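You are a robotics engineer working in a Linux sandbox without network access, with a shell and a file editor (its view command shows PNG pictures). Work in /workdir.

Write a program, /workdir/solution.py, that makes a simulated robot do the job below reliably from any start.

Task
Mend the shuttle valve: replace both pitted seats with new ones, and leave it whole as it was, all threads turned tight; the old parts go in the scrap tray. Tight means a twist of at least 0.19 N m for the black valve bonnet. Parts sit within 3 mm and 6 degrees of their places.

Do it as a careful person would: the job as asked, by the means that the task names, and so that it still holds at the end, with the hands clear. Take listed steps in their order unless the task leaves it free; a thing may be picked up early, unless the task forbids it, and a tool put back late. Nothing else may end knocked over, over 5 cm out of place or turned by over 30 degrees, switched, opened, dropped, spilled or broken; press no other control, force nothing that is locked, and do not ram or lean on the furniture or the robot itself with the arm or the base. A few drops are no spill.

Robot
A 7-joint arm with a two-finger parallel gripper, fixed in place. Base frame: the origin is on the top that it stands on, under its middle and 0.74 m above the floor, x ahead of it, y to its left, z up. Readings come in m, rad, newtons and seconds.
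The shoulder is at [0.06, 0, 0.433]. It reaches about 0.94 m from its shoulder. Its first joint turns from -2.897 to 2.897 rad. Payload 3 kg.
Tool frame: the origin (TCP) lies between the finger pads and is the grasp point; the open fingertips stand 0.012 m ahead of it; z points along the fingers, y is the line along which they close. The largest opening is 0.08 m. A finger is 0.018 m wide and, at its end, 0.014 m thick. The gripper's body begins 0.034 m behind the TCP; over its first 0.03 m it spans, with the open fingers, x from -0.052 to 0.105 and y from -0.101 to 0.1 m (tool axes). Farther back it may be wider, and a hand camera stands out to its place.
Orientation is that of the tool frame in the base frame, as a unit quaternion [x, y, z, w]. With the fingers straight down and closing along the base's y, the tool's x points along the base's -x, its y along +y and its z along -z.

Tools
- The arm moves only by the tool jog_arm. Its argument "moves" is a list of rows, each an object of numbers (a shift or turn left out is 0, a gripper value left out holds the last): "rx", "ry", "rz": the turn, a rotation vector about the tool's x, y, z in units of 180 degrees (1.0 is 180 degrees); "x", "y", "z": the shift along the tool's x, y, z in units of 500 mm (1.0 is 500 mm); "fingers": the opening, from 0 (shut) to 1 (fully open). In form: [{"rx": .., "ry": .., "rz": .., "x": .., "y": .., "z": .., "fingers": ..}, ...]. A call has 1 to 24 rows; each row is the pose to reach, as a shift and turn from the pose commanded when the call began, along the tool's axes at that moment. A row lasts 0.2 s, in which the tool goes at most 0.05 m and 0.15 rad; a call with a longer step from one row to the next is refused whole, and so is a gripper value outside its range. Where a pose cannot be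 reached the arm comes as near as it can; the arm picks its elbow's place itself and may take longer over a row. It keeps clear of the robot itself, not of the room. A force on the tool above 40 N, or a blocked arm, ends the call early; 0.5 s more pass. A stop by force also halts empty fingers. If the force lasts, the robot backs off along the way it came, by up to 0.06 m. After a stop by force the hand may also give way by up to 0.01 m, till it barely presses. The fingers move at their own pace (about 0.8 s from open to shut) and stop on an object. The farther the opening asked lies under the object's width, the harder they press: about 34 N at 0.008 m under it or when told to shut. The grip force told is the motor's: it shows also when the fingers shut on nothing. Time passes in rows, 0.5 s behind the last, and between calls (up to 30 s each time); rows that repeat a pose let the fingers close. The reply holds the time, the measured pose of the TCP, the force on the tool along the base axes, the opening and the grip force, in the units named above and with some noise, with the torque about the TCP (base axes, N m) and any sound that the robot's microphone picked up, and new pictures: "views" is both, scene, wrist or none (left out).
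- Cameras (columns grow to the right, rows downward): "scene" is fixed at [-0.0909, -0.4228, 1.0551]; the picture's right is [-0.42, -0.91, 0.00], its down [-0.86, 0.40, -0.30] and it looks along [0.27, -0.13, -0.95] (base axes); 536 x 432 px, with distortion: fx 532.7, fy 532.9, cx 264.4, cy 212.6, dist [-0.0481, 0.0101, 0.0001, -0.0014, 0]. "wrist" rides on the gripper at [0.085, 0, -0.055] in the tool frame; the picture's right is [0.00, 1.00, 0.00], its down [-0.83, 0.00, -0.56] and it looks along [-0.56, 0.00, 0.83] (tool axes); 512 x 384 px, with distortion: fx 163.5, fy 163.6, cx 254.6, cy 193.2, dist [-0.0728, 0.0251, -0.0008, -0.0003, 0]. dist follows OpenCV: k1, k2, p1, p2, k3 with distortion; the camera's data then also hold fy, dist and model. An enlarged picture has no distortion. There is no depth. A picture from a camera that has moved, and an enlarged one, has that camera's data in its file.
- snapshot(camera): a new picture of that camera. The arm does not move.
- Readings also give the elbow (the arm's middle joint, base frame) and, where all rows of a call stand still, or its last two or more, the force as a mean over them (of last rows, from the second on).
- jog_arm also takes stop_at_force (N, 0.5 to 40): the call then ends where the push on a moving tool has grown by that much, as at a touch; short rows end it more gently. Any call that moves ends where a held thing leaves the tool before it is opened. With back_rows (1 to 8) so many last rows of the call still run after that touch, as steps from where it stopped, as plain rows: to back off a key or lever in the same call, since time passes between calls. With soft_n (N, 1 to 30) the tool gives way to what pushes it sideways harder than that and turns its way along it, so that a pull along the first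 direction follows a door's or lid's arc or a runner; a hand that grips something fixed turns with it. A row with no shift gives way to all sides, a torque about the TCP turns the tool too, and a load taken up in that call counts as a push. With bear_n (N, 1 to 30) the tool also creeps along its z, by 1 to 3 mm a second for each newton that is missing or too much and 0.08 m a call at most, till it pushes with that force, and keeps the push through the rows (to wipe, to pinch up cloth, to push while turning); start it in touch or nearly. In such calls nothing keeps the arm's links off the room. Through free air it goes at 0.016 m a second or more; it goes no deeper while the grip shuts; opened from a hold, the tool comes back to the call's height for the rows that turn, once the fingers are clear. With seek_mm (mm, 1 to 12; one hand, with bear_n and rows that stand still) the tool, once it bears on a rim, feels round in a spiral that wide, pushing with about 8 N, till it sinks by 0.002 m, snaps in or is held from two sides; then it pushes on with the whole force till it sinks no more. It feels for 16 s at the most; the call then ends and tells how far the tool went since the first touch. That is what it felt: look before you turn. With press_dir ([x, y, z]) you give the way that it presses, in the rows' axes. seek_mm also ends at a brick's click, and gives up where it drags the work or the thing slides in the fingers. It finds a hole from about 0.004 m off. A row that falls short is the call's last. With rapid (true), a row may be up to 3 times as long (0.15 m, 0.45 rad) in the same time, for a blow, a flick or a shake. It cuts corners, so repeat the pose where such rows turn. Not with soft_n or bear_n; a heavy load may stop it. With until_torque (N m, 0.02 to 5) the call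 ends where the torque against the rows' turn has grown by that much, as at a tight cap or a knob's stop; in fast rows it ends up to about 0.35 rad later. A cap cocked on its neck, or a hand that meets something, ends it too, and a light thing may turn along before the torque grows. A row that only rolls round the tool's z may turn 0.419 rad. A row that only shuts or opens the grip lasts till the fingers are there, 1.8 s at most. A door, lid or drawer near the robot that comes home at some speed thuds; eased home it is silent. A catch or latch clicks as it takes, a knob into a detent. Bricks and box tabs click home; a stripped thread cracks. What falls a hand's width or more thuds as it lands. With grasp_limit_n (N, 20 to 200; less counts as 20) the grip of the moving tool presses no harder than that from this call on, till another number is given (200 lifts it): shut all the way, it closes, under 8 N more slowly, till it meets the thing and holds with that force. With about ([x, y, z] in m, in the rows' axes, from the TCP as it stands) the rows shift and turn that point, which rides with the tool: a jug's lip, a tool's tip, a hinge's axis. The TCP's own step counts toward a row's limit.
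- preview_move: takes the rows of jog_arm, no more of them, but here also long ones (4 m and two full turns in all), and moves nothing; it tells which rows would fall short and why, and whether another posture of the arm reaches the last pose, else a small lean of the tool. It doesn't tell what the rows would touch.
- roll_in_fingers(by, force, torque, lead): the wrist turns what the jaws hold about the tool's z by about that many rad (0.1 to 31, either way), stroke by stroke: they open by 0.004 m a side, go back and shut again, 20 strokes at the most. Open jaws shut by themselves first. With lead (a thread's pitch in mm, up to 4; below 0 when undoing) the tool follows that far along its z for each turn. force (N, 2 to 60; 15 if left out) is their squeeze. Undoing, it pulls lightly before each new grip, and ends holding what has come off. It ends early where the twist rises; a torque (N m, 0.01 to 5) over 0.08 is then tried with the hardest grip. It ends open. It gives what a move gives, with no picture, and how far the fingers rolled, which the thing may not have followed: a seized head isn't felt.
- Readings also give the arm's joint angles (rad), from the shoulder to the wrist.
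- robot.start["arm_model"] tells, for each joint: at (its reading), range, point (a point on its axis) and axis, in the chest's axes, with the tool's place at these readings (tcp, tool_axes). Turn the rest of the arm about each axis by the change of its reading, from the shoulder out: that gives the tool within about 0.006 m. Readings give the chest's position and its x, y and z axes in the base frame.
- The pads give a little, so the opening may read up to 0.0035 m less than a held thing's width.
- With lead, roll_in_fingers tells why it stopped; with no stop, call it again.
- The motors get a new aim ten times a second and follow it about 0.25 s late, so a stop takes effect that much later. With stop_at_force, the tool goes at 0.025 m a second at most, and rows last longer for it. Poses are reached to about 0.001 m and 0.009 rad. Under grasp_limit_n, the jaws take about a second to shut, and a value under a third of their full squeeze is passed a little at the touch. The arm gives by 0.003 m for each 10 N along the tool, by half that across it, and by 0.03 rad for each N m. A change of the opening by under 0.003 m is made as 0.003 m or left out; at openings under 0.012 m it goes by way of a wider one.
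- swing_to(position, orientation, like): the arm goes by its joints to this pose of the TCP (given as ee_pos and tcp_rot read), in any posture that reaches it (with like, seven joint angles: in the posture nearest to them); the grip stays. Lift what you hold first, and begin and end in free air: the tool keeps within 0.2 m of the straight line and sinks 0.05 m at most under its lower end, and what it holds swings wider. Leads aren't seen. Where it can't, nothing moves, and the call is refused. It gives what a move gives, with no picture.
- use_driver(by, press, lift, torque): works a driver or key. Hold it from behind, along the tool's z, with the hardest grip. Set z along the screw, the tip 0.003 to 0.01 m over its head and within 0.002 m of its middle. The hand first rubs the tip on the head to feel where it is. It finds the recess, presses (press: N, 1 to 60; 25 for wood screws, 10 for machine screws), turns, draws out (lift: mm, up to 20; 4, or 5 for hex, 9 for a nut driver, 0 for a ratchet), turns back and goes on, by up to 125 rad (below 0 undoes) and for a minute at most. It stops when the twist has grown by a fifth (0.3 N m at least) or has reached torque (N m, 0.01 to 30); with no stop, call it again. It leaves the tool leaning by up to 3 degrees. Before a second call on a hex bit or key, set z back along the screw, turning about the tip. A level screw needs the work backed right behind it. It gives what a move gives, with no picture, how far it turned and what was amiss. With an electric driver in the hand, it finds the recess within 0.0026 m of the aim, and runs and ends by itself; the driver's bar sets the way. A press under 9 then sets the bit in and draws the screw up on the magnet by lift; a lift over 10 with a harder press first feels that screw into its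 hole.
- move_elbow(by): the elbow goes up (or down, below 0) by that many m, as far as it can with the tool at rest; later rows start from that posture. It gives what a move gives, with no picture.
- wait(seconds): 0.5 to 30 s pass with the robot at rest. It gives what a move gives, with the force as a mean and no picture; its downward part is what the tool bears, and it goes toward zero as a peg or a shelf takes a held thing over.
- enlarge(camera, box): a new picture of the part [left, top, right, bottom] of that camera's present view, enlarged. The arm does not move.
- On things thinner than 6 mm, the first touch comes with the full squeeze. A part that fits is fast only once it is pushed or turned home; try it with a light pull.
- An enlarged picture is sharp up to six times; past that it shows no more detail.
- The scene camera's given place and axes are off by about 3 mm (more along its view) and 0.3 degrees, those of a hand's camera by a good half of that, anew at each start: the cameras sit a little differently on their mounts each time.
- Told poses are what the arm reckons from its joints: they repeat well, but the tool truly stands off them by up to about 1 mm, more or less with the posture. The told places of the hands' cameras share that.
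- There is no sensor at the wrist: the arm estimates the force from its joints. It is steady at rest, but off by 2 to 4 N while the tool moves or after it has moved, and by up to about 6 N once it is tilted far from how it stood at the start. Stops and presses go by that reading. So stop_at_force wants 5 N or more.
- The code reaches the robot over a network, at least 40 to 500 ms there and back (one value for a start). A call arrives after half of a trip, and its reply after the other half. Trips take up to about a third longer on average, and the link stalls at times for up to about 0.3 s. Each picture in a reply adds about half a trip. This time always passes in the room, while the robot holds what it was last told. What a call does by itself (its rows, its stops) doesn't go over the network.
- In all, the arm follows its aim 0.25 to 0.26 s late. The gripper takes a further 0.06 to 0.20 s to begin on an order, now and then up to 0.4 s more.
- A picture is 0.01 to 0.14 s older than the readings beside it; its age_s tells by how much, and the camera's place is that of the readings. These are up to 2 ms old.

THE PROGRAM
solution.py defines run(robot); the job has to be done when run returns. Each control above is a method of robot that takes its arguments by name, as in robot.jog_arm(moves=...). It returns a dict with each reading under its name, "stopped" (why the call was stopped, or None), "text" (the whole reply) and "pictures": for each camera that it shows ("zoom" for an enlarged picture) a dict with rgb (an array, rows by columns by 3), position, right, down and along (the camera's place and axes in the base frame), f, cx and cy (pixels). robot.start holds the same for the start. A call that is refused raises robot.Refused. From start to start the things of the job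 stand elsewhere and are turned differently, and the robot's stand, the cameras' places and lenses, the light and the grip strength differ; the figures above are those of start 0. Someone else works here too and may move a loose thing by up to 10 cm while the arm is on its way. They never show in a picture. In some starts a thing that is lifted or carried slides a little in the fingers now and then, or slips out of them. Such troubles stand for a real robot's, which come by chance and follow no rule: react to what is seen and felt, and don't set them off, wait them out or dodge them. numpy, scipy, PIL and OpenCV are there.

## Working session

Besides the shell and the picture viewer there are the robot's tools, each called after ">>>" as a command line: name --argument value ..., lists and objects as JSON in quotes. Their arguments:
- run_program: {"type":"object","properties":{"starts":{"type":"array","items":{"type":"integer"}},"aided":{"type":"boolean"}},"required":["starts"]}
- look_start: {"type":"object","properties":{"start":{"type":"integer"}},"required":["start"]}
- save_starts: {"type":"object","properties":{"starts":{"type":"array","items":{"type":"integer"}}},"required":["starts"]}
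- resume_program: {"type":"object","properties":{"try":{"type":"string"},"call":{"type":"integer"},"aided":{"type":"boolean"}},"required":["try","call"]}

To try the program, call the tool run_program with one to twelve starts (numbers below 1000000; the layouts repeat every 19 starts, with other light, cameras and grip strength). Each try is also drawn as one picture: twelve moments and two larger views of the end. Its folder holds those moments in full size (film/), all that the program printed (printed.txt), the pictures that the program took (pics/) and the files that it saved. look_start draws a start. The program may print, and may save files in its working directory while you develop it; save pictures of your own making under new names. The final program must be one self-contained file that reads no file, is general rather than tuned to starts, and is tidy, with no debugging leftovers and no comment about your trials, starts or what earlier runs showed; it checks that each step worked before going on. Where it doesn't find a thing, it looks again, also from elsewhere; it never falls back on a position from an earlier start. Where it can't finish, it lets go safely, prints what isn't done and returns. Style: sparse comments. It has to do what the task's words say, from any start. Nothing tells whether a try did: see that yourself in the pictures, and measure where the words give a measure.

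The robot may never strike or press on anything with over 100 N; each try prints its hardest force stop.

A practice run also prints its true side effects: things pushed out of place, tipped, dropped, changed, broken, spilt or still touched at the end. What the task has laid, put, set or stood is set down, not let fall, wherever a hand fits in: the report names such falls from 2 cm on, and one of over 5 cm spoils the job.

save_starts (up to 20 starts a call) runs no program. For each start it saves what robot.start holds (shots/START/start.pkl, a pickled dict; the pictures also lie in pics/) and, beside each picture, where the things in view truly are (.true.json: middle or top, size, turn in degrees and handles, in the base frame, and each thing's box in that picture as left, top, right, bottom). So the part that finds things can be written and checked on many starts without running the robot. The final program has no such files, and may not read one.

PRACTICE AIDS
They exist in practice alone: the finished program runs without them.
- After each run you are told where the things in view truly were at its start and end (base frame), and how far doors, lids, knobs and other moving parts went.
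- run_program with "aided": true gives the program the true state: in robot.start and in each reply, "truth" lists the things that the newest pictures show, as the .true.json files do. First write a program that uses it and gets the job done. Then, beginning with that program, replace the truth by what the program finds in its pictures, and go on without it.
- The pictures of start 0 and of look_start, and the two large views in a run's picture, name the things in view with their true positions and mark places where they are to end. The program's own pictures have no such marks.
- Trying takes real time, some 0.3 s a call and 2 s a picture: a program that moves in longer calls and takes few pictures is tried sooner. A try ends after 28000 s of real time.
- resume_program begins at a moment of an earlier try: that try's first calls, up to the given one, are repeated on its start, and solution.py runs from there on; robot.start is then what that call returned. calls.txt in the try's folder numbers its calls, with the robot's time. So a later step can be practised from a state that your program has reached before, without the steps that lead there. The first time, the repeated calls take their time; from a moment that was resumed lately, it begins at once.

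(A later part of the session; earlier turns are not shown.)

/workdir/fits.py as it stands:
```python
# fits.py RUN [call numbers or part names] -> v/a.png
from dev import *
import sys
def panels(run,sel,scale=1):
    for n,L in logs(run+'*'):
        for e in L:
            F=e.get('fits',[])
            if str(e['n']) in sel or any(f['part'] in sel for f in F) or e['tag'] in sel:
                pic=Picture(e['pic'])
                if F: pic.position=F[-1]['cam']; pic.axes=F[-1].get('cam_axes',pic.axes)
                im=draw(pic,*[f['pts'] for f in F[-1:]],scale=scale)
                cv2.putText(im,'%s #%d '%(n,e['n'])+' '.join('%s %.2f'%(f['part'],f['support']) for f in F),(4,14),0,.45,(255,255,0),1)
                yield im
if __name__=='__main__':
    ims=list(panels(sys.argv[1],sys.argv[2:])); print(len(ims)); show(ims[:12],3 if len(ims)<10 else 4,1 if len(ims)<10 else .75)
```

```bash
cd /workdir && cat src/g_bench.py src/f_eye.py
```

```text
class Thing:
    """A loose part: its pose if known, its last place, the places where it was sought, and the grasps that failed."""

    def __init__(self, name, part, colour):
        self.name, self.part, self.colour = name, part, colour
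        self.pose = self.last = None
        self.sought, self.misses = [], 0


def colour_name(picture, pose):
    def pixels(points):
        covered = picture.rgb[silhouette(picture, points, 0)]
        return covered + 8 if len(covered) else np.ones((1, 3))

    body = pixels(pose.outline())
    red, green, blue = np.median(body, 0)
    if pose.part is BONNET:
        cap = np.median(pixels(pose.world(np.vstack([ring(0.008, 0.085), ring(0.008, 0.093)]))), 0)
        return "black and red" if cap[0] > 1.5 * max(cap[1], red) else "other"
    if np.percentile(body[:, 1] ** 2 / body[:, 0] / body[:, 2], 80) > 1.35:
        return "brass"
    return "brown" if green > 1.2 * blue and red > 1.25 * green else "grey" if red < 1.4 * green else "other"


def postures(part, point):
    """The part on that point in each way that it may stand, lean or lie."""
    rings = [(0, 6), (9, 12), (90, 30)] if part is BONNET else [(0, 1), (25, 8), (48, 14), (70, 18), (90, 12)]
    whole = {0: math.pi / 3, 90: math.tau if part is BONNET else math.pi}
    return [resting(part, point, whole.get(tilt, math.tau) * i / count, math.radians(tilt))
            for tilt, count in rings for i in range(count)]


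class Bench:
    """What is known of the things on the bench, and the looks that keep it true."""

    def __init__(self, arm, eyes):
        self.arm, self.eyes = arm, eyes
        self.bonnet = Thing("bonnet", BONNET, "black and red")
        self.shuttle = Thing("shuttle", SHUTTLE, "brass")
        self.old = [Thing(f"old {level} seat", SEAT, "brown") for level in ("lower", "upper")]
        self.new = [Thing(f"new {level} seat", SEAT, "grey") for level in ("lower", "upper")]
        self.things = [self.bonnet, self.shuttle, *self.old, *self.new]
        self.body = self.neck = self.holder = self.tray = None
        self.ground, self.doubted = [np.zeros(3)], set()
        scene = eyes.scene
        self.centre = scene.position - scene.axes[2] * scene.position[2] / scene.axes[2, 2]

    def note(self, thing, pose):
        thing.pose = pose
        self.arm.room.pop(thing.name, None)
        if pose is not None:
            thing.last = pose.base
            self.arm.room[thing.name] = Solid.post(pose.middle, apart(pose.outline(), pose.middle).max(), pose.peak)

    def note_fixture(self, name, pose):
        for i, (corners, _, top) in enumerate(pose.part.prisms):
            self.arm.room[name, i] = Solid.box(pose.foot, pose.yaw, *np.sort(corners, 0)[[0, -1]].T, top)
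        return pose

    def note_valve(self, body):
        self.body, self.neck = self.note_fixture("valve", body), Pose(NECK, body.at(BODY_TOP), body.axes)
        self.arm.room["ports"] = Solid.box(body.foot, body.yaw, (-0.061, 0.061), (-0.012, 0.012), 0.048)
        self.arm.room["clamps"] = Solid.box(body.foot, body.yaw, (-0.068, 0.068), (-0.019, 0.019), 0.022)
        self.arm.room["neck"] = Solid.post(body.foot, NECK.radius, self.neck.peak)

    def note_tray(self, pose):
        carried = [thing for thing in self.things if self.tray and thing.pose and self.in_tray(thing.pose)]
        for thing in carried:
            turn = rot_z(math.remainder(pose.yaw - self.tray.yaw, math.pi))
            self.note(thing, thing.pose.moved(pose.foot - self.tray.foot, turn, self.tray.foot))
        self.tray = self.note_fixture("tray", pose)

    def stacked(self, point):
        """The names of the loose things that stand in line with that point."""
        return [thing.name for thing in self.things if thing.pose and apart(thing.pose.middle, point) < 0.006]

    def in_tray(self, pose):
        return (np.abs(self.tray.local(pose.middle)) < (0.062, 0.042, 0.025)).all()

    def on_bench(self, pose):
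        return pose.base[2] < 0.02 and not self.in_tray(pose) and apart(pose.middle, self.holder.foot) > 0.01

    def poses(self):
        poses = [self.body, self.neck, self.holder, self.tray, *(thing.pose for thing in self.things)]
        return [pose for pose in poses if pose]

    def screens(self, pose):
        """What may hide a part at that pose."""
        def same(other):
            close = np.linalg.norm(other.middle - pose.middle) < 0.015
            return other.part is pose.part and (close or pose.part.radius > 0.025)

        near = [other for other in self.poses() if apart(other.foot, pose.foot) < 0.13 and not same(other)]
        return near + [self.eyes.fingers()] + ([self.arm.held] if self.arm.load else [])

    def shows(self, pose, position, axes):
        """Whether the camera has a free line to the part when the hand stands so."""
        line = np.linspace(pose.middle, position + axes @ self.eyes.mount, 60)[3:]
        own = self.stacked(pose.middle)
        return all(solid.distance(line).min() > 0 for name, solid in self.arm.room.items() if name not in own)

    def settle(self, picture, pose, reach):
        """The pose that fits best near this one, turned about the upright."""
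        step = min(0.0025 / apart(pose.outline(), pose.middle).max(), 0.11)
        turns = span(0.45 if pose.part is BONNET or pose.askew else 0.2 * bool(pose.part.prisms), step)
        freedoms = ANY_WAY if pose.askew else ON_LEVEL
        return match(picture, [pose.turned(a) for a in turns], reach, freedoms, self.screens(pose))

    def sight(self, pose, reach=0.004):
        """Look at a part that should be near that pose; gives its pose or None."""
        picture = self.eyes.zoom(pose.middle, pose.part.size + reach + 0.006)
        found = self.settle(picture, pose, reach)
        return None if not found.sure else self.landed(found, picture) if found.lying else found

    def look_at_load(self):
        """Measure how the held part sits in the fingers; it may have slid or tipped."""
        arm = self.arm
        pose, (x, y, z) = arm.held.moved(-0.005 * UP), arm.axes.T
        picture = self.eyes.zoom(pose.middle, pose.part.size + 0.015)
        freedoms = shifting(0.001 * x, 0.0004 * y, 0.002 * z) + turning(0.03 * y, 0.005 * x, 0.005 * z)
        for reach, turns in ((0.016, span(0.4, 0.1)), (0.003, span(0.06, 0.03))):
            guesses = [pose.moved(0.0, Rotation.from_rotvec(a * y).as_matrix(), pose.middle) for a in turns]
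            pose = match(picture, guesses, reach, freedoms, [self.eyes.fingers()], ways=(x, z))
        if pose.sure:
            arm.hold(pose)

    def is_bare(self, point):
        picture = self.eyes.zoom(point, 0.045)
        disc = silhouette(picture, point + ring(0.032, 0), 0) & ~silhouette(picture, self.arm.held.outline(), 10)
        return (picture.contrast(2.0)[disc] > 0.1).sum() <= 0.01 * disc.sum()

    def free_spots(self, shunned):
        """Roomy points of the bench among the things that stand on it, the handiest first."""
        hull = ConvexHull(np.array(self.ground)[:, :2]).equations
        points = grid(span(0.9, 0.01), span(0.9, 0.01), [0.0])
        outside = (points[:, :2] @ hull[:, :2].T + hull[:, 2]).max(1)
        points, outside = points[outside < 0.025], outside[outside < 0.025]
        solids = [solid for name, solid in self.arm.room.items() if name != "bench"]
        free = np.min([solid.distance(points + 0.003 * UP) for solid in solids], 0)
        merit = np.minimum(free, 0.13) - 0.1 * apart(points, self.body.foot) - self.arm.kin.stretch(points) / 2
        merit -= 0.06 * (outside > 0) + 0.2 * (apart(points, shunned) < 0.05)
        spots = []
        for i in np.argsort(-merit):
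            if len(spots) < 10 and free[i] > 0.045 and all(apart(points[i], spot) > 0.04 for spot in spots):
                spots.append(points[i])
        return spots

    def overviews(self, near, height=0.34):
        """Wide pictures from over that point, and then from elsewhere."""
        arm = self.arm
        plans = [(near, 0, 0, height), (near, 0, 1.5, height), (near, 0, -1.5, height)] if near is not None else []
        plans += [(self.centre, aside, turn, 0.4) for turn in (0, 1.2, -1.2) for aside in (-0.25, 0.25)]
        for point, aside, turn, z in plans:
            azimuth, radius = arm.kin.azimuth(point) + aside, np.clip(apart(point, arm.kin.shoulder), 0.4, 0.62)
            place = flat(arm.kin.shoulder, z) + radius * rot_z(azimuth)[:, 0]
            ways = arm.stances(lambda axes: [place], arm.shape(), [azimuth + math.pi + turn], (0.45, 0.3, 0.15, 0))
            if ways:
                arm.travel(place, ways[0][1])
                yield self.eyes.overview()

    def find_fixture(self, name, part, marks, near, views=()):
        views = list(views)
        for view in self.overviews(near):
            views.append(view)
            for score, place, yaw in likely_places(views, marks, self.centre, 2):
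                seen = self.sight(Pose(part, place, rot_z(yaw)), 0.02) if score > 0.4 else None
                if seen:
                    return seen
        raise Trouble(f"the {name} is not to be seen")

    def find_tray(self):
        self.note_tray(self.sight(self.tray, 0.015) or self.find_fixture("tray", TRAY, TRAY_MARKS, self.tray.foot))

    def find_holder(self):
        """The shuttle's holder is sought beside the valve."""
        guess = Pose(HOLDER, self.body.world(HOLDER_PLACE), self.body.axes)
        for _ in itertools.chain([None], self.overviews(guess.foot)):
            seen = self.sight(guess, 0.02) or self.sight(guess, 0.05)
            if seen:
                return self.note_fixture("holder", seen)
        raise Trouble("the shuttle's holder is not to be seen")

    def look_round(self):
        """Wide pictures from high up, till the camera is set right and the tall leaflet is found."""
        arm, eyes = self.arm, self.eyes
        views, calibrated, support = [Overview(eyes.scene, np.zeros(eyes.scene.rgb.shape[:2], bool))], False, 0.0
        arm.room["leaflet"] = Solid.level(LEAFLET_TOP[1] + 0.005)
        for view in self.overviews(None):
            views.append(view)
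            calibrated = calibrated or eyes.calibrate()
            if len(views) > 2:
                support, place, yaw = fit_leaflet(views, likely_places(views, LEAFLET_MARKS, self.centre, 6))
                if support > 0.32 and calibrated:
                    break
        if support < 0.25:
            raise Trouble("the leaflet that stands in the arm's way is not to be made out")
        face = (*unit(np.array([0, -LEAFLET_TOP[1], LEAFLET_TOP[0]])), 0.005)
        arm.room["leaflet"] = Solid.box(place, yaw, (-LEAFLET_HALF - 0.005, LEAFLET_HALF + 0.005),
                                        (-0.005, LEAFLET_DEPTH + 0.005), LEAFLET_TOP[1], [face])
        return views

    def survey(self):
        views = self.look_round()
        valve, tray = (likely_places(views, marks, self.centre, 1)[0][1] for marks in (VALVE_MARKS, TRAY_MARKS))
        self.note(self.bonnet, Pose(BONNET, flat(valve, BODY_TOP)))
        self.note_valve(self.find_fixture("valve", BODY, VALVE_MARKS, valve, views))
        self.note(self.bonnet, Pose(BONNET, self.neck.foot, self.body.axes))
        for thing, z in ((self.old[0], LOWER_SEAT_FOOT), (self.shuttle, SHUTTLE_FOOT), (self.old[1], UPPER_SEAT_FOOT)):
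            self.note(thing, Pose(thing.part, flat(self.neck.foot, z)))
        self.holder = self.find_holder()
        self.note_tray(self.find_fixture("tray", TRAY, TRAY_MARKS, tray, views))
        for seat in self.new:
            seat.last = self.holder.foot
            self.note(seat, self.search(seat))
            seat.sought.clear()
        self.ground += [self.body.foot, self.holder.foot, self.tray.foot, *(seat.last for seat in self.new)]

    def candidates(self, view, thing):
        """Points where the thing may rest, the likeliest first."""
        known = np.any([silhouette(view.picture, pose.outline()) for pose in self.poses()], 0)
        ranked = []
        for mask, price in ((~known, 0.0), (known, 0.25)):
            points, strength = view.spots(0.012, mask)
            rays = np.linspace(points, view.picture.position, 40)
            free = np.all([self.arm.room[name].distance(rays).min(0) > 0.008 for name in ("leaflet", "stand")], 0)
            free &= apart(points, self.arm.kin.shoulder) < 0.92
            cost = price + apart(points, thing.last) - np.minimum(strength, 0.15)
            cost += 0.2 * sum(apart(points, point) < 0.03 for point in thing.sought)
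            ranked += zip(cost[free], points[free])
        found = [self.footing(point) for _, point in sorted(ranked, key=lambda item: item[0])[:14]]
        on_valve = [flat(self.neck.foot, z) for z in (LOWER_SEAT_FOOT, UPPER_SEAT_FOOT)]
        if apart(thing.last, self.neck.foot) < 0.1:
            return found[:2] + on_valve + [self.footing(thing.last)] + found[2:]
        return found[:3] + [self.footing(thing.last)] + found[3:] + on_valve[:1]

    def identify(self, thing, point, reach):
        """Look whether the thing rests near that point in any posture; gives its likeliest pose or None."""
        part = thing.part

        def taken(points):
            twins = [other.pose for other in self.things if other.pose and other.part is part and other is not thing]
            return sum((np.linalg.norm(points - twin.middle, axis=-1) < 0.01 for twin in twins),
                       buried(points, [self.body, self.holder, self.tray], 0.003)) > 0

        guesses = postures(part, point)
        picture = self.eyes.zoom(guesses[0].middle, reach + 0.6 * part.height + 0.004)
        pose = match(picture, guesses, reach, ANY_WAY, self.screens(guesses[0]), keep=8, taken=taken)
        if pose.tilt > math.pi / 2 and part is not BONNET:
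            pose = pose.flipped()
        if not pose.askew:
            pose = resting(part, pose.base, pose.yaw)
        pose = self.landed(self.settle(picture, self.landed(pose, picture), 0.004), picture)
        free = not taken(np.vstack([pose.middle, pose.outline()])).any()
        return pose if free and pose.support > 0.3 and colour_name(picture, pose) == thing.colour else None

    def footing(self, point):
        """The point under this one on the bench, or on a low fixture that stands there."""
        column = flat(point) + np.outer(np.arange(0.0005, 0.02, 0.001), UP)
        return flat(point, 0.001 * buried(column, [self.body, self.holder, self.tray]).sum())

    def landed(self, pose, picture):
        """The pose, moved along the line of sight onto its footing if it is that low."""
        in_holder = pose.part is SHUTTLE and not pose.askew and apart(pose.middle, self.holder.foot) < 0.015
        ray, level = pose.middle - picture.position, HOLDER_FLOOR if in_holder else self.footing(pose.middle)[2]
        return pose.moved(ray * (level - pose.base[2]) / ray[2]) if in_holder or pose.base[2] < level + 0.006 else pose

    def glimpses(self, view, thing):
        """The two likeliest poses of the thing as seen from high up; places already tried count for less."""
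        def merit(pose):
            return pose.support - 0.15 * np.any([apart(pose.middle, point) < 0.02 for point in thing.sought])

        poses = []
        for point in self.candidates(view, thing):
            reach = 0.05 if thing.part is BONNET or point[2] > BODY_TOP else 0.02
            poses += filter(None, [self.identify(thing, point, reach)])
            if poses and merit(poses[-1]) > 0.5:
                break
        return sorted(poses, key=merit, reverse=True)[:2]

    def inspect(self, thing, pose):
        """The thing's pose as seen from close by, if the camera gets a free line to it."""
        arm = self.arm
        for height in (0.08, 0.15):
            hover = flat(pose.middle, max(pose.peak, 0.05) + height)
            for _, stance in arm.stances(lambda axes: [hover], arm.shape(), leans=(0, 0.3, 0.6)):
                if self.shows(pose, hover, stance.axes):
                    arm.travel(hover, stance)
                    seen = self.identify(thing, pose.base, 0.012)
                    return seen if seen and seen.sure else None
        return pose if pose.sure else None

    def search(self, thing):
        """Find a thing whose place is not known; a weak likeness counts only if further looks show no better."""
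        found = []
        for count, view in enumerate(self.overviews(thing.last)):
            for glimpse in self.glimpses(view, thing):
                thing.sought.append(glimpse.middle)
                found += filter(None, [self.inspect(thing, glimpse)])
                if found and found[-1].support > 0.5:
                    return found[-1]
            if found and count >= 2:
                return max(found, key=lambda pose: pose.support)
        raise Trouble(f"the {thing.name} is not to be seen")

    def doubt(self, point):
        self.doubted |= {thing for thing in self.things if thing.pose and apart(thing.pose.middle, point) < 0.12}

    def lids(self, thing):
        """The loose things that rest on this one or enclose it."""
        return [other for other in self.things if other.pose.peak > thing.pose.peak
                and apart(other.pose.middle, thing.pose.middle) < 0.016]

    def review(self):
        """Find the things that are lost, and look again at those in doubt as soon as they show."""
        while True:
            lost = [thing for thing in self.things if not thing.pose]
            due = lost or [thing for thing in self.things if thing in self.doubted and not self.lids(thing)]
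            if not due:
                return
            self.arm.fingers(FULL_OPEN)
            self.doubted.discard(due[0])
            self.note(due[0], self.search(due[0]) if lost else self.inspect(due[0], due[0].pose))
def pad_edges(gap):
    """The outline of the dark finger pads, in the tool frame."""
    x, front, back, half = 0.00825, 0.01015, -0.00545, gap / 2
    lines = []
    for s in (-1, 1):
        inner, outer, side = s * (half + 0.002), s * (half + 0.0075), s * (half + 0.00945)
        lines += [((x, inner, front), (x, outer, front)), ((-x, inner, back), (-x, outer, back)),
                  ((x, side, front - 0.002), (x, side, back + 0.002))]
    return segments(lines, 0.0005)


def camera_error(picture, position, axes, gap):
    """The shift and turn (tool frame) that correct the hand camera's place, and how surely the pads tell them."""
    points, tangents = pad_edges(gap)
    edges = Edges(picture, points @ axes.T + position, tangents @ axes.T)
    steps = span(0.007, 0.0007)
    shifts = grid(steps, steps, steps)
    coarse = shifts[edges.scores(picture.edge_map(2), shifts).argmax()]
    edges.points = edges.points + coarse
    freedoms = shifting(*np.eye(3) * 0.003) + turning(0.005 * picture.axes[2])
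    fine, turn, support = edges.refine(picture.position, freedoms)
    return -(coarse + fine) @ axes, axes.T @ turn.T @ axes, support


class Eyes:
    """The cameras; the one on the hand is placed from the tool, on which it rides."""

    def __init__(self, robot, arm):
        self.robot, self.arm = robot, arm
        self.scene, self.wrist = (Picture(robot.start["pictures"][name]) for name in ("scene", "wrist"))
        self.mount, self.mount_axes = (self.wrist.position - arm.position) @ arm.axes, self.wrist.axes @ arm.axes
        self.twist = np.eye(3)

    def placed(self, picture):
        axes = self.arm.axes
        picture.position = self.arm.position + axes @ self.mount
        picture.axes = picture.axes @ (axes @ self.twist @ axes.T).T
        return picture

    def zoom(self, point, radius):
        """An enlarged picture of a ball round the point."""
        self.wrist.axes = self.mount_axes @ self.arm.axes.T
        camera = self.placed(self.wrist)
        pixels = camera.project(point + radius * unit(grid(*[(-1.0, 0.0, 1.0)] * 3)))
        low, high = pixels.min(0), pixels.max(0)
        size = camera.size * np.clip(((high - low) / camera.size).max(), 1 / 6, 0.9)
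        corner = np.clip((low + high - size) / 2, 0, camera.size - size)
        box = [int(round(v)) for v in (*corner, *(corner + size))]
        return self.placed(Picture(self.robot.enlarge(camera="wrist", box=box)["pictures"]["zoom"]))

    def calibrate(self):
        """Find the hand camera's true place from the pads; tells whether they showed clearly."""
        arm = self.arm
        picture = self.zoom(arm.position, 0.3 * arm.gap + 0.017)
        shift, turn, support = camera_error(picture, arm.position, arm.axes, arm.gap)
        if support > 0.75:
            self.mount, self.twist = self.mount + shift, turn @ self.twist
        return support > 0.75

    def fingers(self):
        half = self.arm.gap * 500
        shape = Part(prisms=[(rectangle(9, 8, y=s * (half + 8)), -40, 11) for s in (-1, 1)])
        return Pose(shape, self.arm.position, self.arm.axes)

    def overview(self):
        """A wide picture from the hand, less what the hand and its load hide."""
        arm, picture = self.arm, self.placed(Picture(self.robot.snapshot(camera="wrist")["pictures"]["wrist"]))
        half, pieces = arm.gap / 2, []
        for side in (-1, 1):
            pad = grid((-0.012, 0.012), side * (half + np.array([-0.001, 0.018])), (0.013, -0.005))
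            root = grid((-0.013, 0.013), side * (half + np.array([0.014, 0.04])), [-0.036])
            pieces += [pad, np.vstack([pad[1::2], root])]
        pieces += [] if arm.load is None else [arm.load.outline()]
        hidden = np.any([silhouette(picture, piece @ arm.axes.T + arm.position) for piece in pieces], 0)
        palm = picture.project(arm.position + arm.axes @ (0.03, 0, -0.034))
        hidden[int(palm[1]):] = True
        return Overview(picture, hidden)
```

```bash
cd /workdir && cat src/a_head.py src/c_arm.py src/e_parts.py
```

```text
"""Mend the shuttle valve: open it, swap both seats, close it and turn it tight."""
import collections
import contextlib
import itertools
import math

import cv2
import numpy as np
from scipy import ndimage
from scipy.spatial import ConvexHull
from scipy.spatial.transform import Rotation

UP = np.array([0.0, 0.0, 1.0])
TIP = 0.012
FULL_OPEN = 0.08
CARRY_HEIGHT = 0.11
YAWS = np.radians(np.arange(0, 360, 10))


class Trouble(Exception):
    """A step did not work."""


class Lost(Trouble):
    """The held part has left the fingers."""

    def __init__(self, where):
        super().__init__("a part slipped out of the fingers")
        self.where = where


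def wrap(angle):
    return (angle + math.pi) % math.tau - math.pi


def unit(v):
    return v / np.maximum(np.linalg.norm(v, axis=-1, keepdims=True), 1e-12)


def rot_z(angle):
    angle = np.asarray(angle, float)
    m = np.zeros(angle.shape + (3, 3))
    m[..., 0, 0] = m[..., 1, 1] = np.cos(angle)
    m[..., 1, 0] = np.sin(angle)
    m[..., 0, 1] = -m[..., 1, 0]
    m[..., 2, 2] = 1
    return m


def rot_y(angle):
    return rot_z(angle)[..., [1, 2, 0], :][..., [1, 2, 0]]


def tool_axes(yaw, lean=0.0):
    """Fingers down, the camera's side towards yaw; a positive lean raises that side."""
    return rot_z(yaw + math.pi) @ rot_y(math.pi + lean)


def grid(*axes):
    return np.stack(np.meshgrid(*axes, indexing="ij"), -1).reshape(-1, len(axes))


def span(reach, step):
    count = math.ceil(reach / step)
    return np.arange(-count, count + 1) * step


def ring(radius, z, count=24):
    a = np.arange(count) * math.tau / count
    return np.stack([radius * np.cos(a), radius * np.sin(a), np.full(count, z)], -1)


def flat(point, z=0.0):
    return np.array([point[0], point[1], z])


def apart(a, b):
    return np.linalg.norm(np.asarray(a)[..., :2] - np.asarray(b)[..., :2], axis=-1)


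class Stance:
    """A way to hold the hand over a place: its yaw, lean and last joint."""

    def __init__(self, yaw, lean, q7):
        self.yaw, self.lean, self.q7 = yaw, lean, q7
        self.axes = tool_axes(yaw, lean)

    def turned(self, angle):
        return Stance(self.yaw + angle, self.lean, self.q7 - angle)


class Arm:
    """Moves the hand, and keeps it and the arm off the known obstacles."""

    def __init__(self, robot):
        self.robot = robot
        self.reading = robot.start
        self.kin = Kinematics(robot.start)
        self.aim, self.aim_axes = self.position, self.axes
        self.opening = self.width = self.gap
        self.load = None
        self.room = {
            "bench": Solid.level(0.0),
            "stand": Solid.box((0, 0), 0.0, (-0.2, 0.152), (-0.138, 0.223), 0.1),
            "mast": Solid.post((-0.16, 0.17), 0.035, 2.0),
        }

    @property
    def position(self):
        return np.array(self.reading["ee_pos"], float)

    @property
    def axes(self):
        return Rotation.from_quat(self.reading["tcp_rot"]).as_matrix()

    @property
    def yaw(self):
        return math.atan2(*self.axes[1::-1, 0])

    @property
    def joints(self):
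        return np.array(self.reading["joint angles"], float)

    @property
    def gap(self):
        return self.reading["finger_gap"]

    @property
    def held(self):
        """The load's pose in the room."""
        return self.load.moved(self.position, self.axes)

    def hold(self, pose):
        self.load = pose.moved(-self.position).moved(0.0, self.axes.T)

    def grips(self, width):
        self.width = width
        return -0.004 < self.gap - width < 0.0075

    def call(self, tool, **arguments):
        self.reading = getattr(self.robot, tool)(**arguments)
        return self.reading

    def check_load(self):
        if self.load is None:
            return
        if self.reading["stopped"]:
            self.call("wait", seconds=0.5)
        if not self.grips(self.width):
            where, self.load = self.held.middle, None
            raise Lost(where)

    def shape(self):
        if self.load is None:
            return hand_shape(self.opening)
        outline = self.load.outline()
        return np.vstack([hand_shape(self.gap), np.c_[outline, np.zeros(len(outline))]])

    def distances(self, postures, shape, ignore=()):
        """The free distance, by posture, point of the shape or the forearm, and obstacle."""
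        places, frames = self.kin.forward(np.asarray(postures))
        hand = places[7][:, None] + shape[:, :3] @ frames[6].transpose(0, 2, 1)
        elbow, wrist, across = places[3], places[5], frames[4][..., 1]
        links = [elbow + t * (wrist - elbow) + s * across for t in (0, 0.3, 0.55, 0.8, 1) for s in (-0.05, 0, 0.05)]
        points = np.concatenate([hand, np.stack(links, 1)], 1)
        radii = np.r_[shape[:, 3], np.full(len(links), 0.068)]
        solids = [solid for name, solid in self.room.items() if name not in ignore]
        return np.stack([solid.distance(points) - radii for solid in solids], -1)

    def strain(self, postures, shape, ignore):
        """How awkward these postures are; infinite where they touch something."""
        free = self.distances(postures, shape, ignore).min(0)
        swivel = self.kin.swivel(postures[0])
        if free.min() <= 0 or swivel > 0.6:
            return math.inf
        comfort = np.where(shape[:, 3] < 0.002, 0.008, 0.035)
        comfort = np.r_[comfort, np.full(len(free) - len(shape), 0.035)]
        tight = max(1 - (free[:, 1:].min(1) / comfort).min(), 0)
        limits = max(1 - self.kin.margin(postures).min() / 0.2, 0)
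        stretched = max(0.9 - postures[:, 3].min(), 0)
        wound = max(np.abs(postures[:, 6] + 0.8).max() - 1.5, 0)
        return 8 * tight ** 2 + 5 * limits ** 2 + 20 * stretched + 2 * wound ** 2 + 4 * swivel

    def stances(self, points, shape, yaws=YAWS, leans=(0.0,), ignore=(), turns=(0.0,)):
        """Cost and stance, best first, of the ways to reach all points(axes), also when turned."""
        found = []
        for lean, swivels in itertools.product(leans, ((0.0,), (-0.25, 0.25, -0.5, 0.5), (-0.75, 0.75))):
            price = 20 * abs(lean - leans[0])
            if found and min(cost for cost, _ in found) < price + 1:
                continue
            for yaw, swivel in itertools.product(yaws, swivels):
                places = points(tool_axes(yaw, lean))
                stance = Stance(yaw, lean, wrap(self.kin.azimuth(places[0]) - yaw + math.pi + swivel + 0.8) - 0.8)
                postures = []
                for place, turned in itertools.product(places, map(stance.turned, turns)):
                    postures.append(self.kin.inverse(place, turned.axes, turned.q7, postures[-1] if postures else None))
                    if postures[-1] is None:
                        break
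                else:
                    cost = self.strain(np.array(postures), shape, ignore) + 0.1 * abs(stance.q7 - self.joints[6])
                    found += [(price + cost, stance)] if cost < math.inf else []
        return sorted(found, key=lambda item: item[0])

    def stance(self, points, shape, **options):
        found = self.stances(points, shape, **options)
        if not found:
            raise Trouble("the hand cannot get there")
        return found[0][1]

    def ladder(self, posture):
        """Like postures, each with the hand higher, up to a plain one over the same part of the bench."""
        rungs = [posture]
        while True:
            last = rungs[-1]
            places, frames = self.kin.forward(last)
            outward = unit(flat(places[7] - self.kin.shoulder))
            options = [self.kin.inverse(places[7] + 0.06 * UP + shift * outward, frames[6], last[6] + roll, last)
                       for shift in (0, 0.03, -0.03) for roll in span(0.9, 0.3)]
            options = [q for q in options if q is not None and self.kin.margin(q) > 0.1]
            if places[7][2] > 0.36 or not options:
                return rungs + [np.array([self.kin.azimuth(places[7]), 0.05, 0, 1.75, 0, 1.34, last[6]])]
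            tight = np.maximum(0.02 - self.distances(options, self.shape()).min((1, 2)), 0)
            costs = [np.abs(q - last).sum() + 8 * self.kin.swivel(q) for q in options] + 100 * tight
            rungs.append(options[costs.argmin()])

    def route(self, goal):
        """The postures of the shortest way to the goal by straight joint moves, clear of the room."""
        start, shape = self.joints, self.shape()
        ends = self.distances([start, goal], shape).min((0, 1))

        def clear(a, b, room):
            wanted = np.minimum(ends - 0.005, room)
            wanted[0] = min(ends[0] - 0.02, CARRY_HEIGHT - 0.01)
            path = np.linspace(a, b, 3 + int(np.abs(b - a).max() / 0.04))
            return (self.distances(path, shape).min((0, 1)) >= wanted).all()

        def length(way):
            return (1 + np.abs(np.diff(way, axis=0)).max(1)).sum()

        for room in (0.035, 0.02, 0.01):
            ways = [[start]]
            for node in [goal] if clear(start, goal, room) else self.ladder(start)[1:] + self.ladder(goal)[::-1]:
                longer = sorted(([*way, node] for way in ways), key=length)
                ways += itertools.islice((way for way in longer if clear(*way[-2:], room)), 1)
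            if ways[-1][-1] is goal:
                legs = zip(ways[-1], ways[-1][1:])
                return np.vstack([np.linspace(a, b, 2 + int(np.abs(b - a)[:6].max() / 1.1))[1:] for a, b in legs])
        raise Trouble("there is no clear way for the arm")

    def travel(self, position, stance):
        goal = self.kin.inverse(position, stance.axes, stance.q7)
        if goal is None:
            raise Trouble("the place is out of reach")
        route = self.route(goal)
        for _ in range(16):
            posture, *route = route
            if not route:
                self.swing(position, stance.axes, goal)
                self.call("wait", seconds=0.5)
                return self.check_load()
            places, frames = self.kin.forward(posture)
            self.swing(places[7], frames[6], posture)
            if np.abs(self.joints - posture).max() > 0.25:
                route = self.route(goal)
        raise Trouble("the arm does not find its way")

    def swing(self, position, axes, posture):
        """Go by the joints; where that is refused, lead the hand along the same way."""
        try:
            self.call("swing_to", position=position.tolist(), like=posture.tolist(),
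                      orientation=Rotation.from_matrix(axes).as_quat().tolist())
        except self.robot.Refused:
            count = 3 + int(np.abs(posture - self.joints) @ (25, 25, 15, 15, 9, 9, 9))
            places, frames = self.kin.forward(np.linspace(self.joints, posture, count)[1:-1])
            if not self.follow([*zip(places[7], frames[6]), (position, axes)]):
                raise Trouble("the hand has met something") from None
            return
        arrived = not self.reading["stopped"] and np.linalg.norm(self.position - position) < 0.005
        self.aim, self.aim_axes = (position, axes) if arrived else (self.position, self.axes)
        self.check_load()
        if not arrived:
            raise Trouble("the arm was held up on its way")

    def play(self, path, **options):
        """Run rows of (position, axes, opening); tells whether they ran without a stop."""
        rows = []
        for position, axes, opening in path:
            shift = self.aim_axes.T @ (position - self.aim) / 0.5
            spin = Rotation.from_matrix(self.aim_axes.T @ axes).as_rotvec() / math.pi
            values = np.round(np.r_[shift, spin, opening / FULL_OPEN], 7).tolist()
            rows.append(dict(zip(("x", "y", "z", "rx", "ry", "rz", "fingers"), values)))
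        origin, way = self.aim, unit(path[-1][0] - self.aim)
        reading = self.call("jog_arm", moves=rows, **options)
        stop, short = reading["stopped"], "out of reach" in reading["text"]
        self.aim, self.aim_axes, self.opening = path[-1]
        if stop and "row's line" in stop:
            self.aim = origin + way * (way @ (self.position - origin))
        elif stop or short:
            self.aim, self.aim_axes = self.position, self.axes
        self.check_load()
        if short:
            raise Trouble("the arm cannot follow")
        return not stop

    def follow(self, poses, **options):
        path = [(*pose, self.opening) for pose in poses]
        return all(self.play(path[i:i + 24], **options) for i in range(0, len(path), 24))

    def move(self, position, axes=None, step=0.025, **options):
        """Go straight to a pose; tells whether it got there without a stop."""
        shift = position - self.aim
        spin = Rotation.from_matrix((self.aim_axes if axes is None else axes) @ self.aim_axes.T).as_rotvec()
        count = math.ceil(max(np.linalg.norm(shift) / step, np.linalg.norm(spin) / 0.14) - 1e-6)
        return self.follow([(self.aim + s * shift, Rotation.from_rotvec(s * spin).as_matrix() @ self.aim_axes)
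                            for s in np.linspace(0, 1, count + 1)[1:]], **options)

    def glide(self, position, axes=None, **options):
        if not self.move(position, axes, **options):
            raise Trouble("the hand has met something")

    def feel(self, position, force=6, **options):
        """Creep to a place; tells whether it was reached. A stop counts only if it comes again at once."""
        for _ in range(12):
            if self.move(position, stop_at_force=force, **options):
                return True
            stopped_at = self.position
            self.glide(self.aim - 0.003 * unit(position - self.aim))
            if self.move(position, step=0.002, stop_at_force=force):
                return True
            if np.linalg.norm(self.position - stopped_at) < 0.002:
                break
        return False

    def seek(self):
        """Bear down lightly and feel round till the load sinks into its hole."""
        down = (-UP @ self.aim_axes).tolist()
        self.play([(self.aim, self.aim_axes, self.opening)] * 2, bear_n=8, seek_mm=2, press_dir=down)
        self.aim, self.aim_axes = self.position, self.axes

    def fingers(self, opening, **options):
        if options or opening != self.opening:
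            self.play([(self.aim, self.aim_axes, opening)], **options)
def rectangle(half_x, half_y, x=0, y=0):
    return [(x - half_x, y - half_y), (x + half_x, y - half_y), (x + half_x, y + half_y), (x - half_x, y + half_y)]


SEAT = Part(outer=[(10.85, 0), (11.85, 1), (11.85, 20.9), (10.85, 22)],
            inner=[(6.85, 0), (5.35, 1.6), (5.35, 20.4), (6.85, 22)],
            bands=[(11.75, 9.4), (11.75, 12.2)])
SHUTTLE = Part(outer=[(3.3, 0), (4.8, 2), (4.8, 13), (9.3, 13), (9.9, 13.7), (9.9, 25.6), (9.3, 26.3), (4.8, 26.3),
                      (4.8, 37.3), (3.3, 39.3)])
BONNET = Part(outer=[(20, 0), (20, 12), (17, 17), (17, 63), (10.5, 77), (10.5, 92), (9.5, 93)],
              prisms=[(ring(20.8, 0, 6)[:, :2], 63.8, 76.3)])
NECK = Part(outer=[(16.3, 1.5), (16.3, 10.5), (15.2, 12.5)], inner=[(12.3, 1), (12.3, 11), (13, 12.5)])
BODY = Part(prisms=[(rectangle(70, 40), 0, 8), (rectangle(40, 30), 8, 54)])
HOLDER = Part(inner=[(5.5, 5), (5.5, 15), (6.5, 16)], prisms=[(rectangle(22, 18), 0, 16)])
TRAY = Part(prisms=[(rectangle(70, 2, y=48), 4, 28), (rectangle(70, 2, y=-48), 4, 28), (rectangle(2, 46, x=68), 4, 28),
                    (rectangle(2, 46, x=-68), 4, 28), (rectangle(70, 50), 0, 4)], enough=0.3)

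HOLDER_PLACE = (-0.18, -0.01, 0.0)
LEAFLET_HALF, LEAFLET_TOP, LEAFLET_DEPTH = 0.21, (0.14, 0.265), 0.193
BODY_TOP, TRAY_FLOOR, HOLDER_FLOOR = 0.054, 0.004, 0.005
LOWER_SEAT_FOOT, SHUTTLE_FOOT, UPPER_SEAT_FOOT, LOOSE_BONNET_FOOT = 0.058, 0.067, 0.093, 0.060
PITCH, STROKE, MOST_STROKES = 0.0015, math.tau / 3, 21

# A grip: the part's width there, and the TCP's height over its foot.
Grip = collections.namedtuple("Grip", "width height")
SEAT_TOP, BONNET_HEX = Grip(0.024, 0.0225), Grip(0.036, 0.068)
GRIPS = {SEAT: Grip(0.024, 0.015), SHUTTLE: Grip(0.0096, 0.0393), BONNET: BONNET_HEX}
FLANK_GRIPS = {SEAT: [Grip(0.024, height) for height in (0.011, 0.006, 0.016)],
               SHUTTLE: [Grip(0.02, height) for height in (0.0197, 0.015, 0.0243)],
               BONNET: [Grip(0.034, 0.046), Grip(0.034, 0.028), Grip(0.037, 0.07)]}
RAISING_GRIPS = {SEAT: Grip(0.024, 0.012), SHUTTLE: Grip(0.02, 0.0265), BONNET: Grip(0.037, 0.07)}
```

```bash
cd /workdir && ls runs | tail -14; ls runs/033_start208; cat tr.sh; cat f2.py; cat moves.py; W=200 ./tr.sh 033_start208 130 180 | grep -v "wait" | cut -c1-190
```

```text
032_start112
032_start113
033_start200
033_start201
033_start202
033_start203
033_start204
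033_start205
033_start206
033_start207
033_start208
033_start209
033_start210
033_start211
calls.txt
film
film.png
log.pkl
pics
printed.txt
solution.py
trace.txt
#!/bin/bash
# tr.sh RUN [first call] [last call]
awk -v a=${2:-0} -v b=${3:-99999} '{ if ($1 ~ /^#[0-9]+$/) n=substr($1,2)+0; if (n>=a && n<=b) print }' runs/$1*/trace.txt | { [ -n "$Q" ] && cat || sed -E 's/ q \[[^]]*\]//'; } | sed -E 's/\[.(zoom|pictures|true|truth|stops so).*$//; s/, /,/g; s/ Mz [-0-9.]+//; s/ t [0-9.]+ / /; s/^ +/ /' | cut -c1-${W:-150}
import sys; sys.path.insert(0,'.')
from fits import *
ims=[]
for a in sys.argv[1:]:
    r,c=a.split(':'); ims+=list(panels(r,c.split(',')))
show(ims,3 if len(ims)<10 else 4,1 if len(ims)<10 else .75)
# moves.py RUN [word]: when did things truly move
import pickle,sys,glob,numpy as np
L=pickle.load(open(glob.glob('runs/'+sys.argv[1]+'*')[0]+'/log.pkl','rb')); last={}; a,b=(int(x) for x in (sys.argv[3:5] or (0,99999)))
for e in L:
    for t in e['truth'] or []:
        if len(sys.argv)>2 and sys.argv[2] not in t['name'] or 'centre' not in t: continue
        c=np.array(t['centre']); K=last.setdefault(t['name'],[])
        if not any(np.linalg.norm(c-k)<.0015 for k in K):
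            K.append(c)
            if a<=e['n']<=b: print('#%d'%e['n'],t['name'],(c*1e3).round().astype(int).tolist(),end='; ')
print()
 #132 jog_a [0.185,0.5398,0.0629] F [0.8,-0.5,-1.6] g 0.0089  
 #133 jog_a [0.1856,0.5401,0.0462] F [-0.3,0.7,0.2] g 0.0089  
 #134 jog_a [0.1857,0.5403,0.0447] F [1.7,1.6,0.8] g 0.0089  
== let_go shuttle 
 #135 jog_a [0.1855,0.5405,0.0436] F [-0.4,-0.2,1.7] g 0.0238  
 #136 jog_a [0.1862,0.5397,0.0787] F [1.7,1.8,-1.6] g 0.0238  
 match SHUTTLE sup 0.65 foot [185.0,540.0,4.6] d [0.5,-0.4,-0.1] tilt 0.0 yaw -30.0 g/b 2.25 
 #138 jog_a [0.1855,0.5399,0.1497] F [-0.8,1.0,-1.6] g 0.0238  
== pick old lower seat 
 #139 jog_a [0.1855,0.54,0.1496] F [-0.7,1.1,-1.5] g 0.0439  
 #140 swing [0.1947,0.3597,0.1713] F [1.0,0.9,0.1] g 0.0439  
 match SEAT sup 0.73 foot [195.1,359.7,57.9] d [0.0,0.5,-0.1] tilt 0.0 yaw -0.0 g/b 1.64 
 #143 jog_a [0.1948,0.3598,0.1101] F [0.8,1.2,-0.1] g 0.0439  
 match SEAT sup 0.75 foot [194.7,360.0,57.7] d [-0.4,0.4,-0.2] tilt 0.0 yaw -0.0 g/b 1.68 
 #145 jog_a [0.194,0.3599,0.1] F [2.1,0.6,0.3] g 0.0439  
 #146 jog_a [0.1952,0.3607,0.0803] F [0.1,0.4,-1.1] g 0.0439  
 #147 jog_a [0.1951,0.3607,0.0802] F [-0.1,0.4,-1.1] g 0.0228  
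 #148 jog_a [0.195,0.3606,0.0951] F [-1.2,0.6,-1.8] g 0.0228  
 #149 jog_a [0.1949,0.3605,0.1323] F [-0.9,0.2,0.0] g 0.0 stopped in row 4: the held thing left the tool; the commande 
!! pick a part slipped out of the fingers
== withdraw
 #151 jog_a [0.1949,0.3602,0.2002] F [0.2,2.3,-1.7] g 0.0  
== doubt 
 #152 jog_a [0.1949,0.3603,0.2001] F [0.1,2.3,-1.7] g 0.0799  
== search old lower seat
 #153 swing [0.2003,0.3752,0.3404] F [-0.2,0.9,-1.2] g 0.0799  
 match SEAT sup 0.00 foot [184.5,352.1,20.0] d [-20.0,-20.0,-3.6] tilt 0.0 yaw 0.0 g/b 1.05 ANY
 match SEAT sup 0.00 foot [180.4,348.0,20.0] d [-4.1,-4.1,0.0] tilt 0.0 yaw 0.0 g/b 1.05 
 match SEAT sup 0.37 foot [156.2,330.6,19.3] d [-1.2,10.4,-2.9] tilt 88.1 yaw -0.2 g/b 1.05 ANY
 match SEAT sup 0.39 foot [157.6,330.7,31.4] d [0.9,0.3,0.2] tilt 85.2 yaw 0.3 g/b 1.05 
 match SEAT sup 0.64 foot [194.0,354.4,64.1] d [0.2,0.9,0.2] tilt 37.8 yaw 77.7 g/b 1.66 ANY
 match SEAT sup 0.80 foot [194.2,355.7,63.2] d [0.1,0.3,-0.2] tilt 31.7 yaw 77.2 g/b 1.67 
== inspect old lower seat 
 #159 swing [0.1956,0.361,0.1678] F [-0.1,4.0,0.3] g 0.0799  
 match SEAT sup 0.43 foot [194.7,356.6,63.1] d [-0.3,0.7,0.6] tilt 29.2 yaw 84.2 g/b 1.70 ANY
 match SEAT sup 0.79 foot [194.0,356.5,63.1] d [-0.0,0.2,-0.2] tilt 31.4 yaw 77.4 g/b 1.70 
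== pick old lower seat 
 #162 jog_a [0.1956,0.3612,0.1679] F [-0.3,3.1,0.5] g 0.0439  
 #163 swing [0.1954,0.362,0.1628] F [0.0,-0.8,-0.5] g 0.0439  
 match SEAT sup 0.81 foot [194.2,356.5,62.9] d [0.2,-0.1,-0.2] tilt 31.4 yaw 77.3 g/b 1.70 
 #166 jog_a [0.1953,0.3625,0.117] F [0.1,0.8,-0.2] g 0.0439  
 match SEAT sup 0.77 foot [194.4,356.8,63.0] d [0.2,0.3,0.1] tilt 31.4 yaw 77.4 g/b 1.72 
 #168 jog_a [0.1953,0.3627,0.1077] F [1.9,0.6,0.3] g 0.0439  
 #169 jog_a [0.1957,0.3628,0.0724] F [-2.0,1.6,2.3] g 0.0439  
 #170 jog_a [0.1953,0.3627,0.0725] F [-2.8,5.1,2.9] g 0.0314  
 #171 jog_a [0.1953,0.3627,0.0727] F [-4.0,2.2,3.1] g 0.0314 stopped in row 1: the force on the tool changed by as much a 
 #173 jog_a [0.1954,0.3626,0.0727] F [-3.0,2.1,9.9] g 0.0314  
 #174 jog_a [0.1954,0.3626,0.0727] F [-2.1,1.4,2.0] g 0.0314 stopped in row 5: the force on the tool changed by as much a 
!! pick the old lower seat is stuck
== withdraw
 #176 jog_a [0.1953,0.3626,0.0729] F [-3.4,0.6,2.5] g 0.0314 stopped in row 1: the force on the tool changed by as much a 
 #178 jog_a [0.1953,0.3626,0.0729] F [-3.9,-1.6,9.5] g 0.0314  
 #179 jog_a [0.1953,0.3626,0.0729] F [-1.4,-0.6,1.8] g 0.0314 stopped in row 5: the force on the tool changed by as much a 
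```

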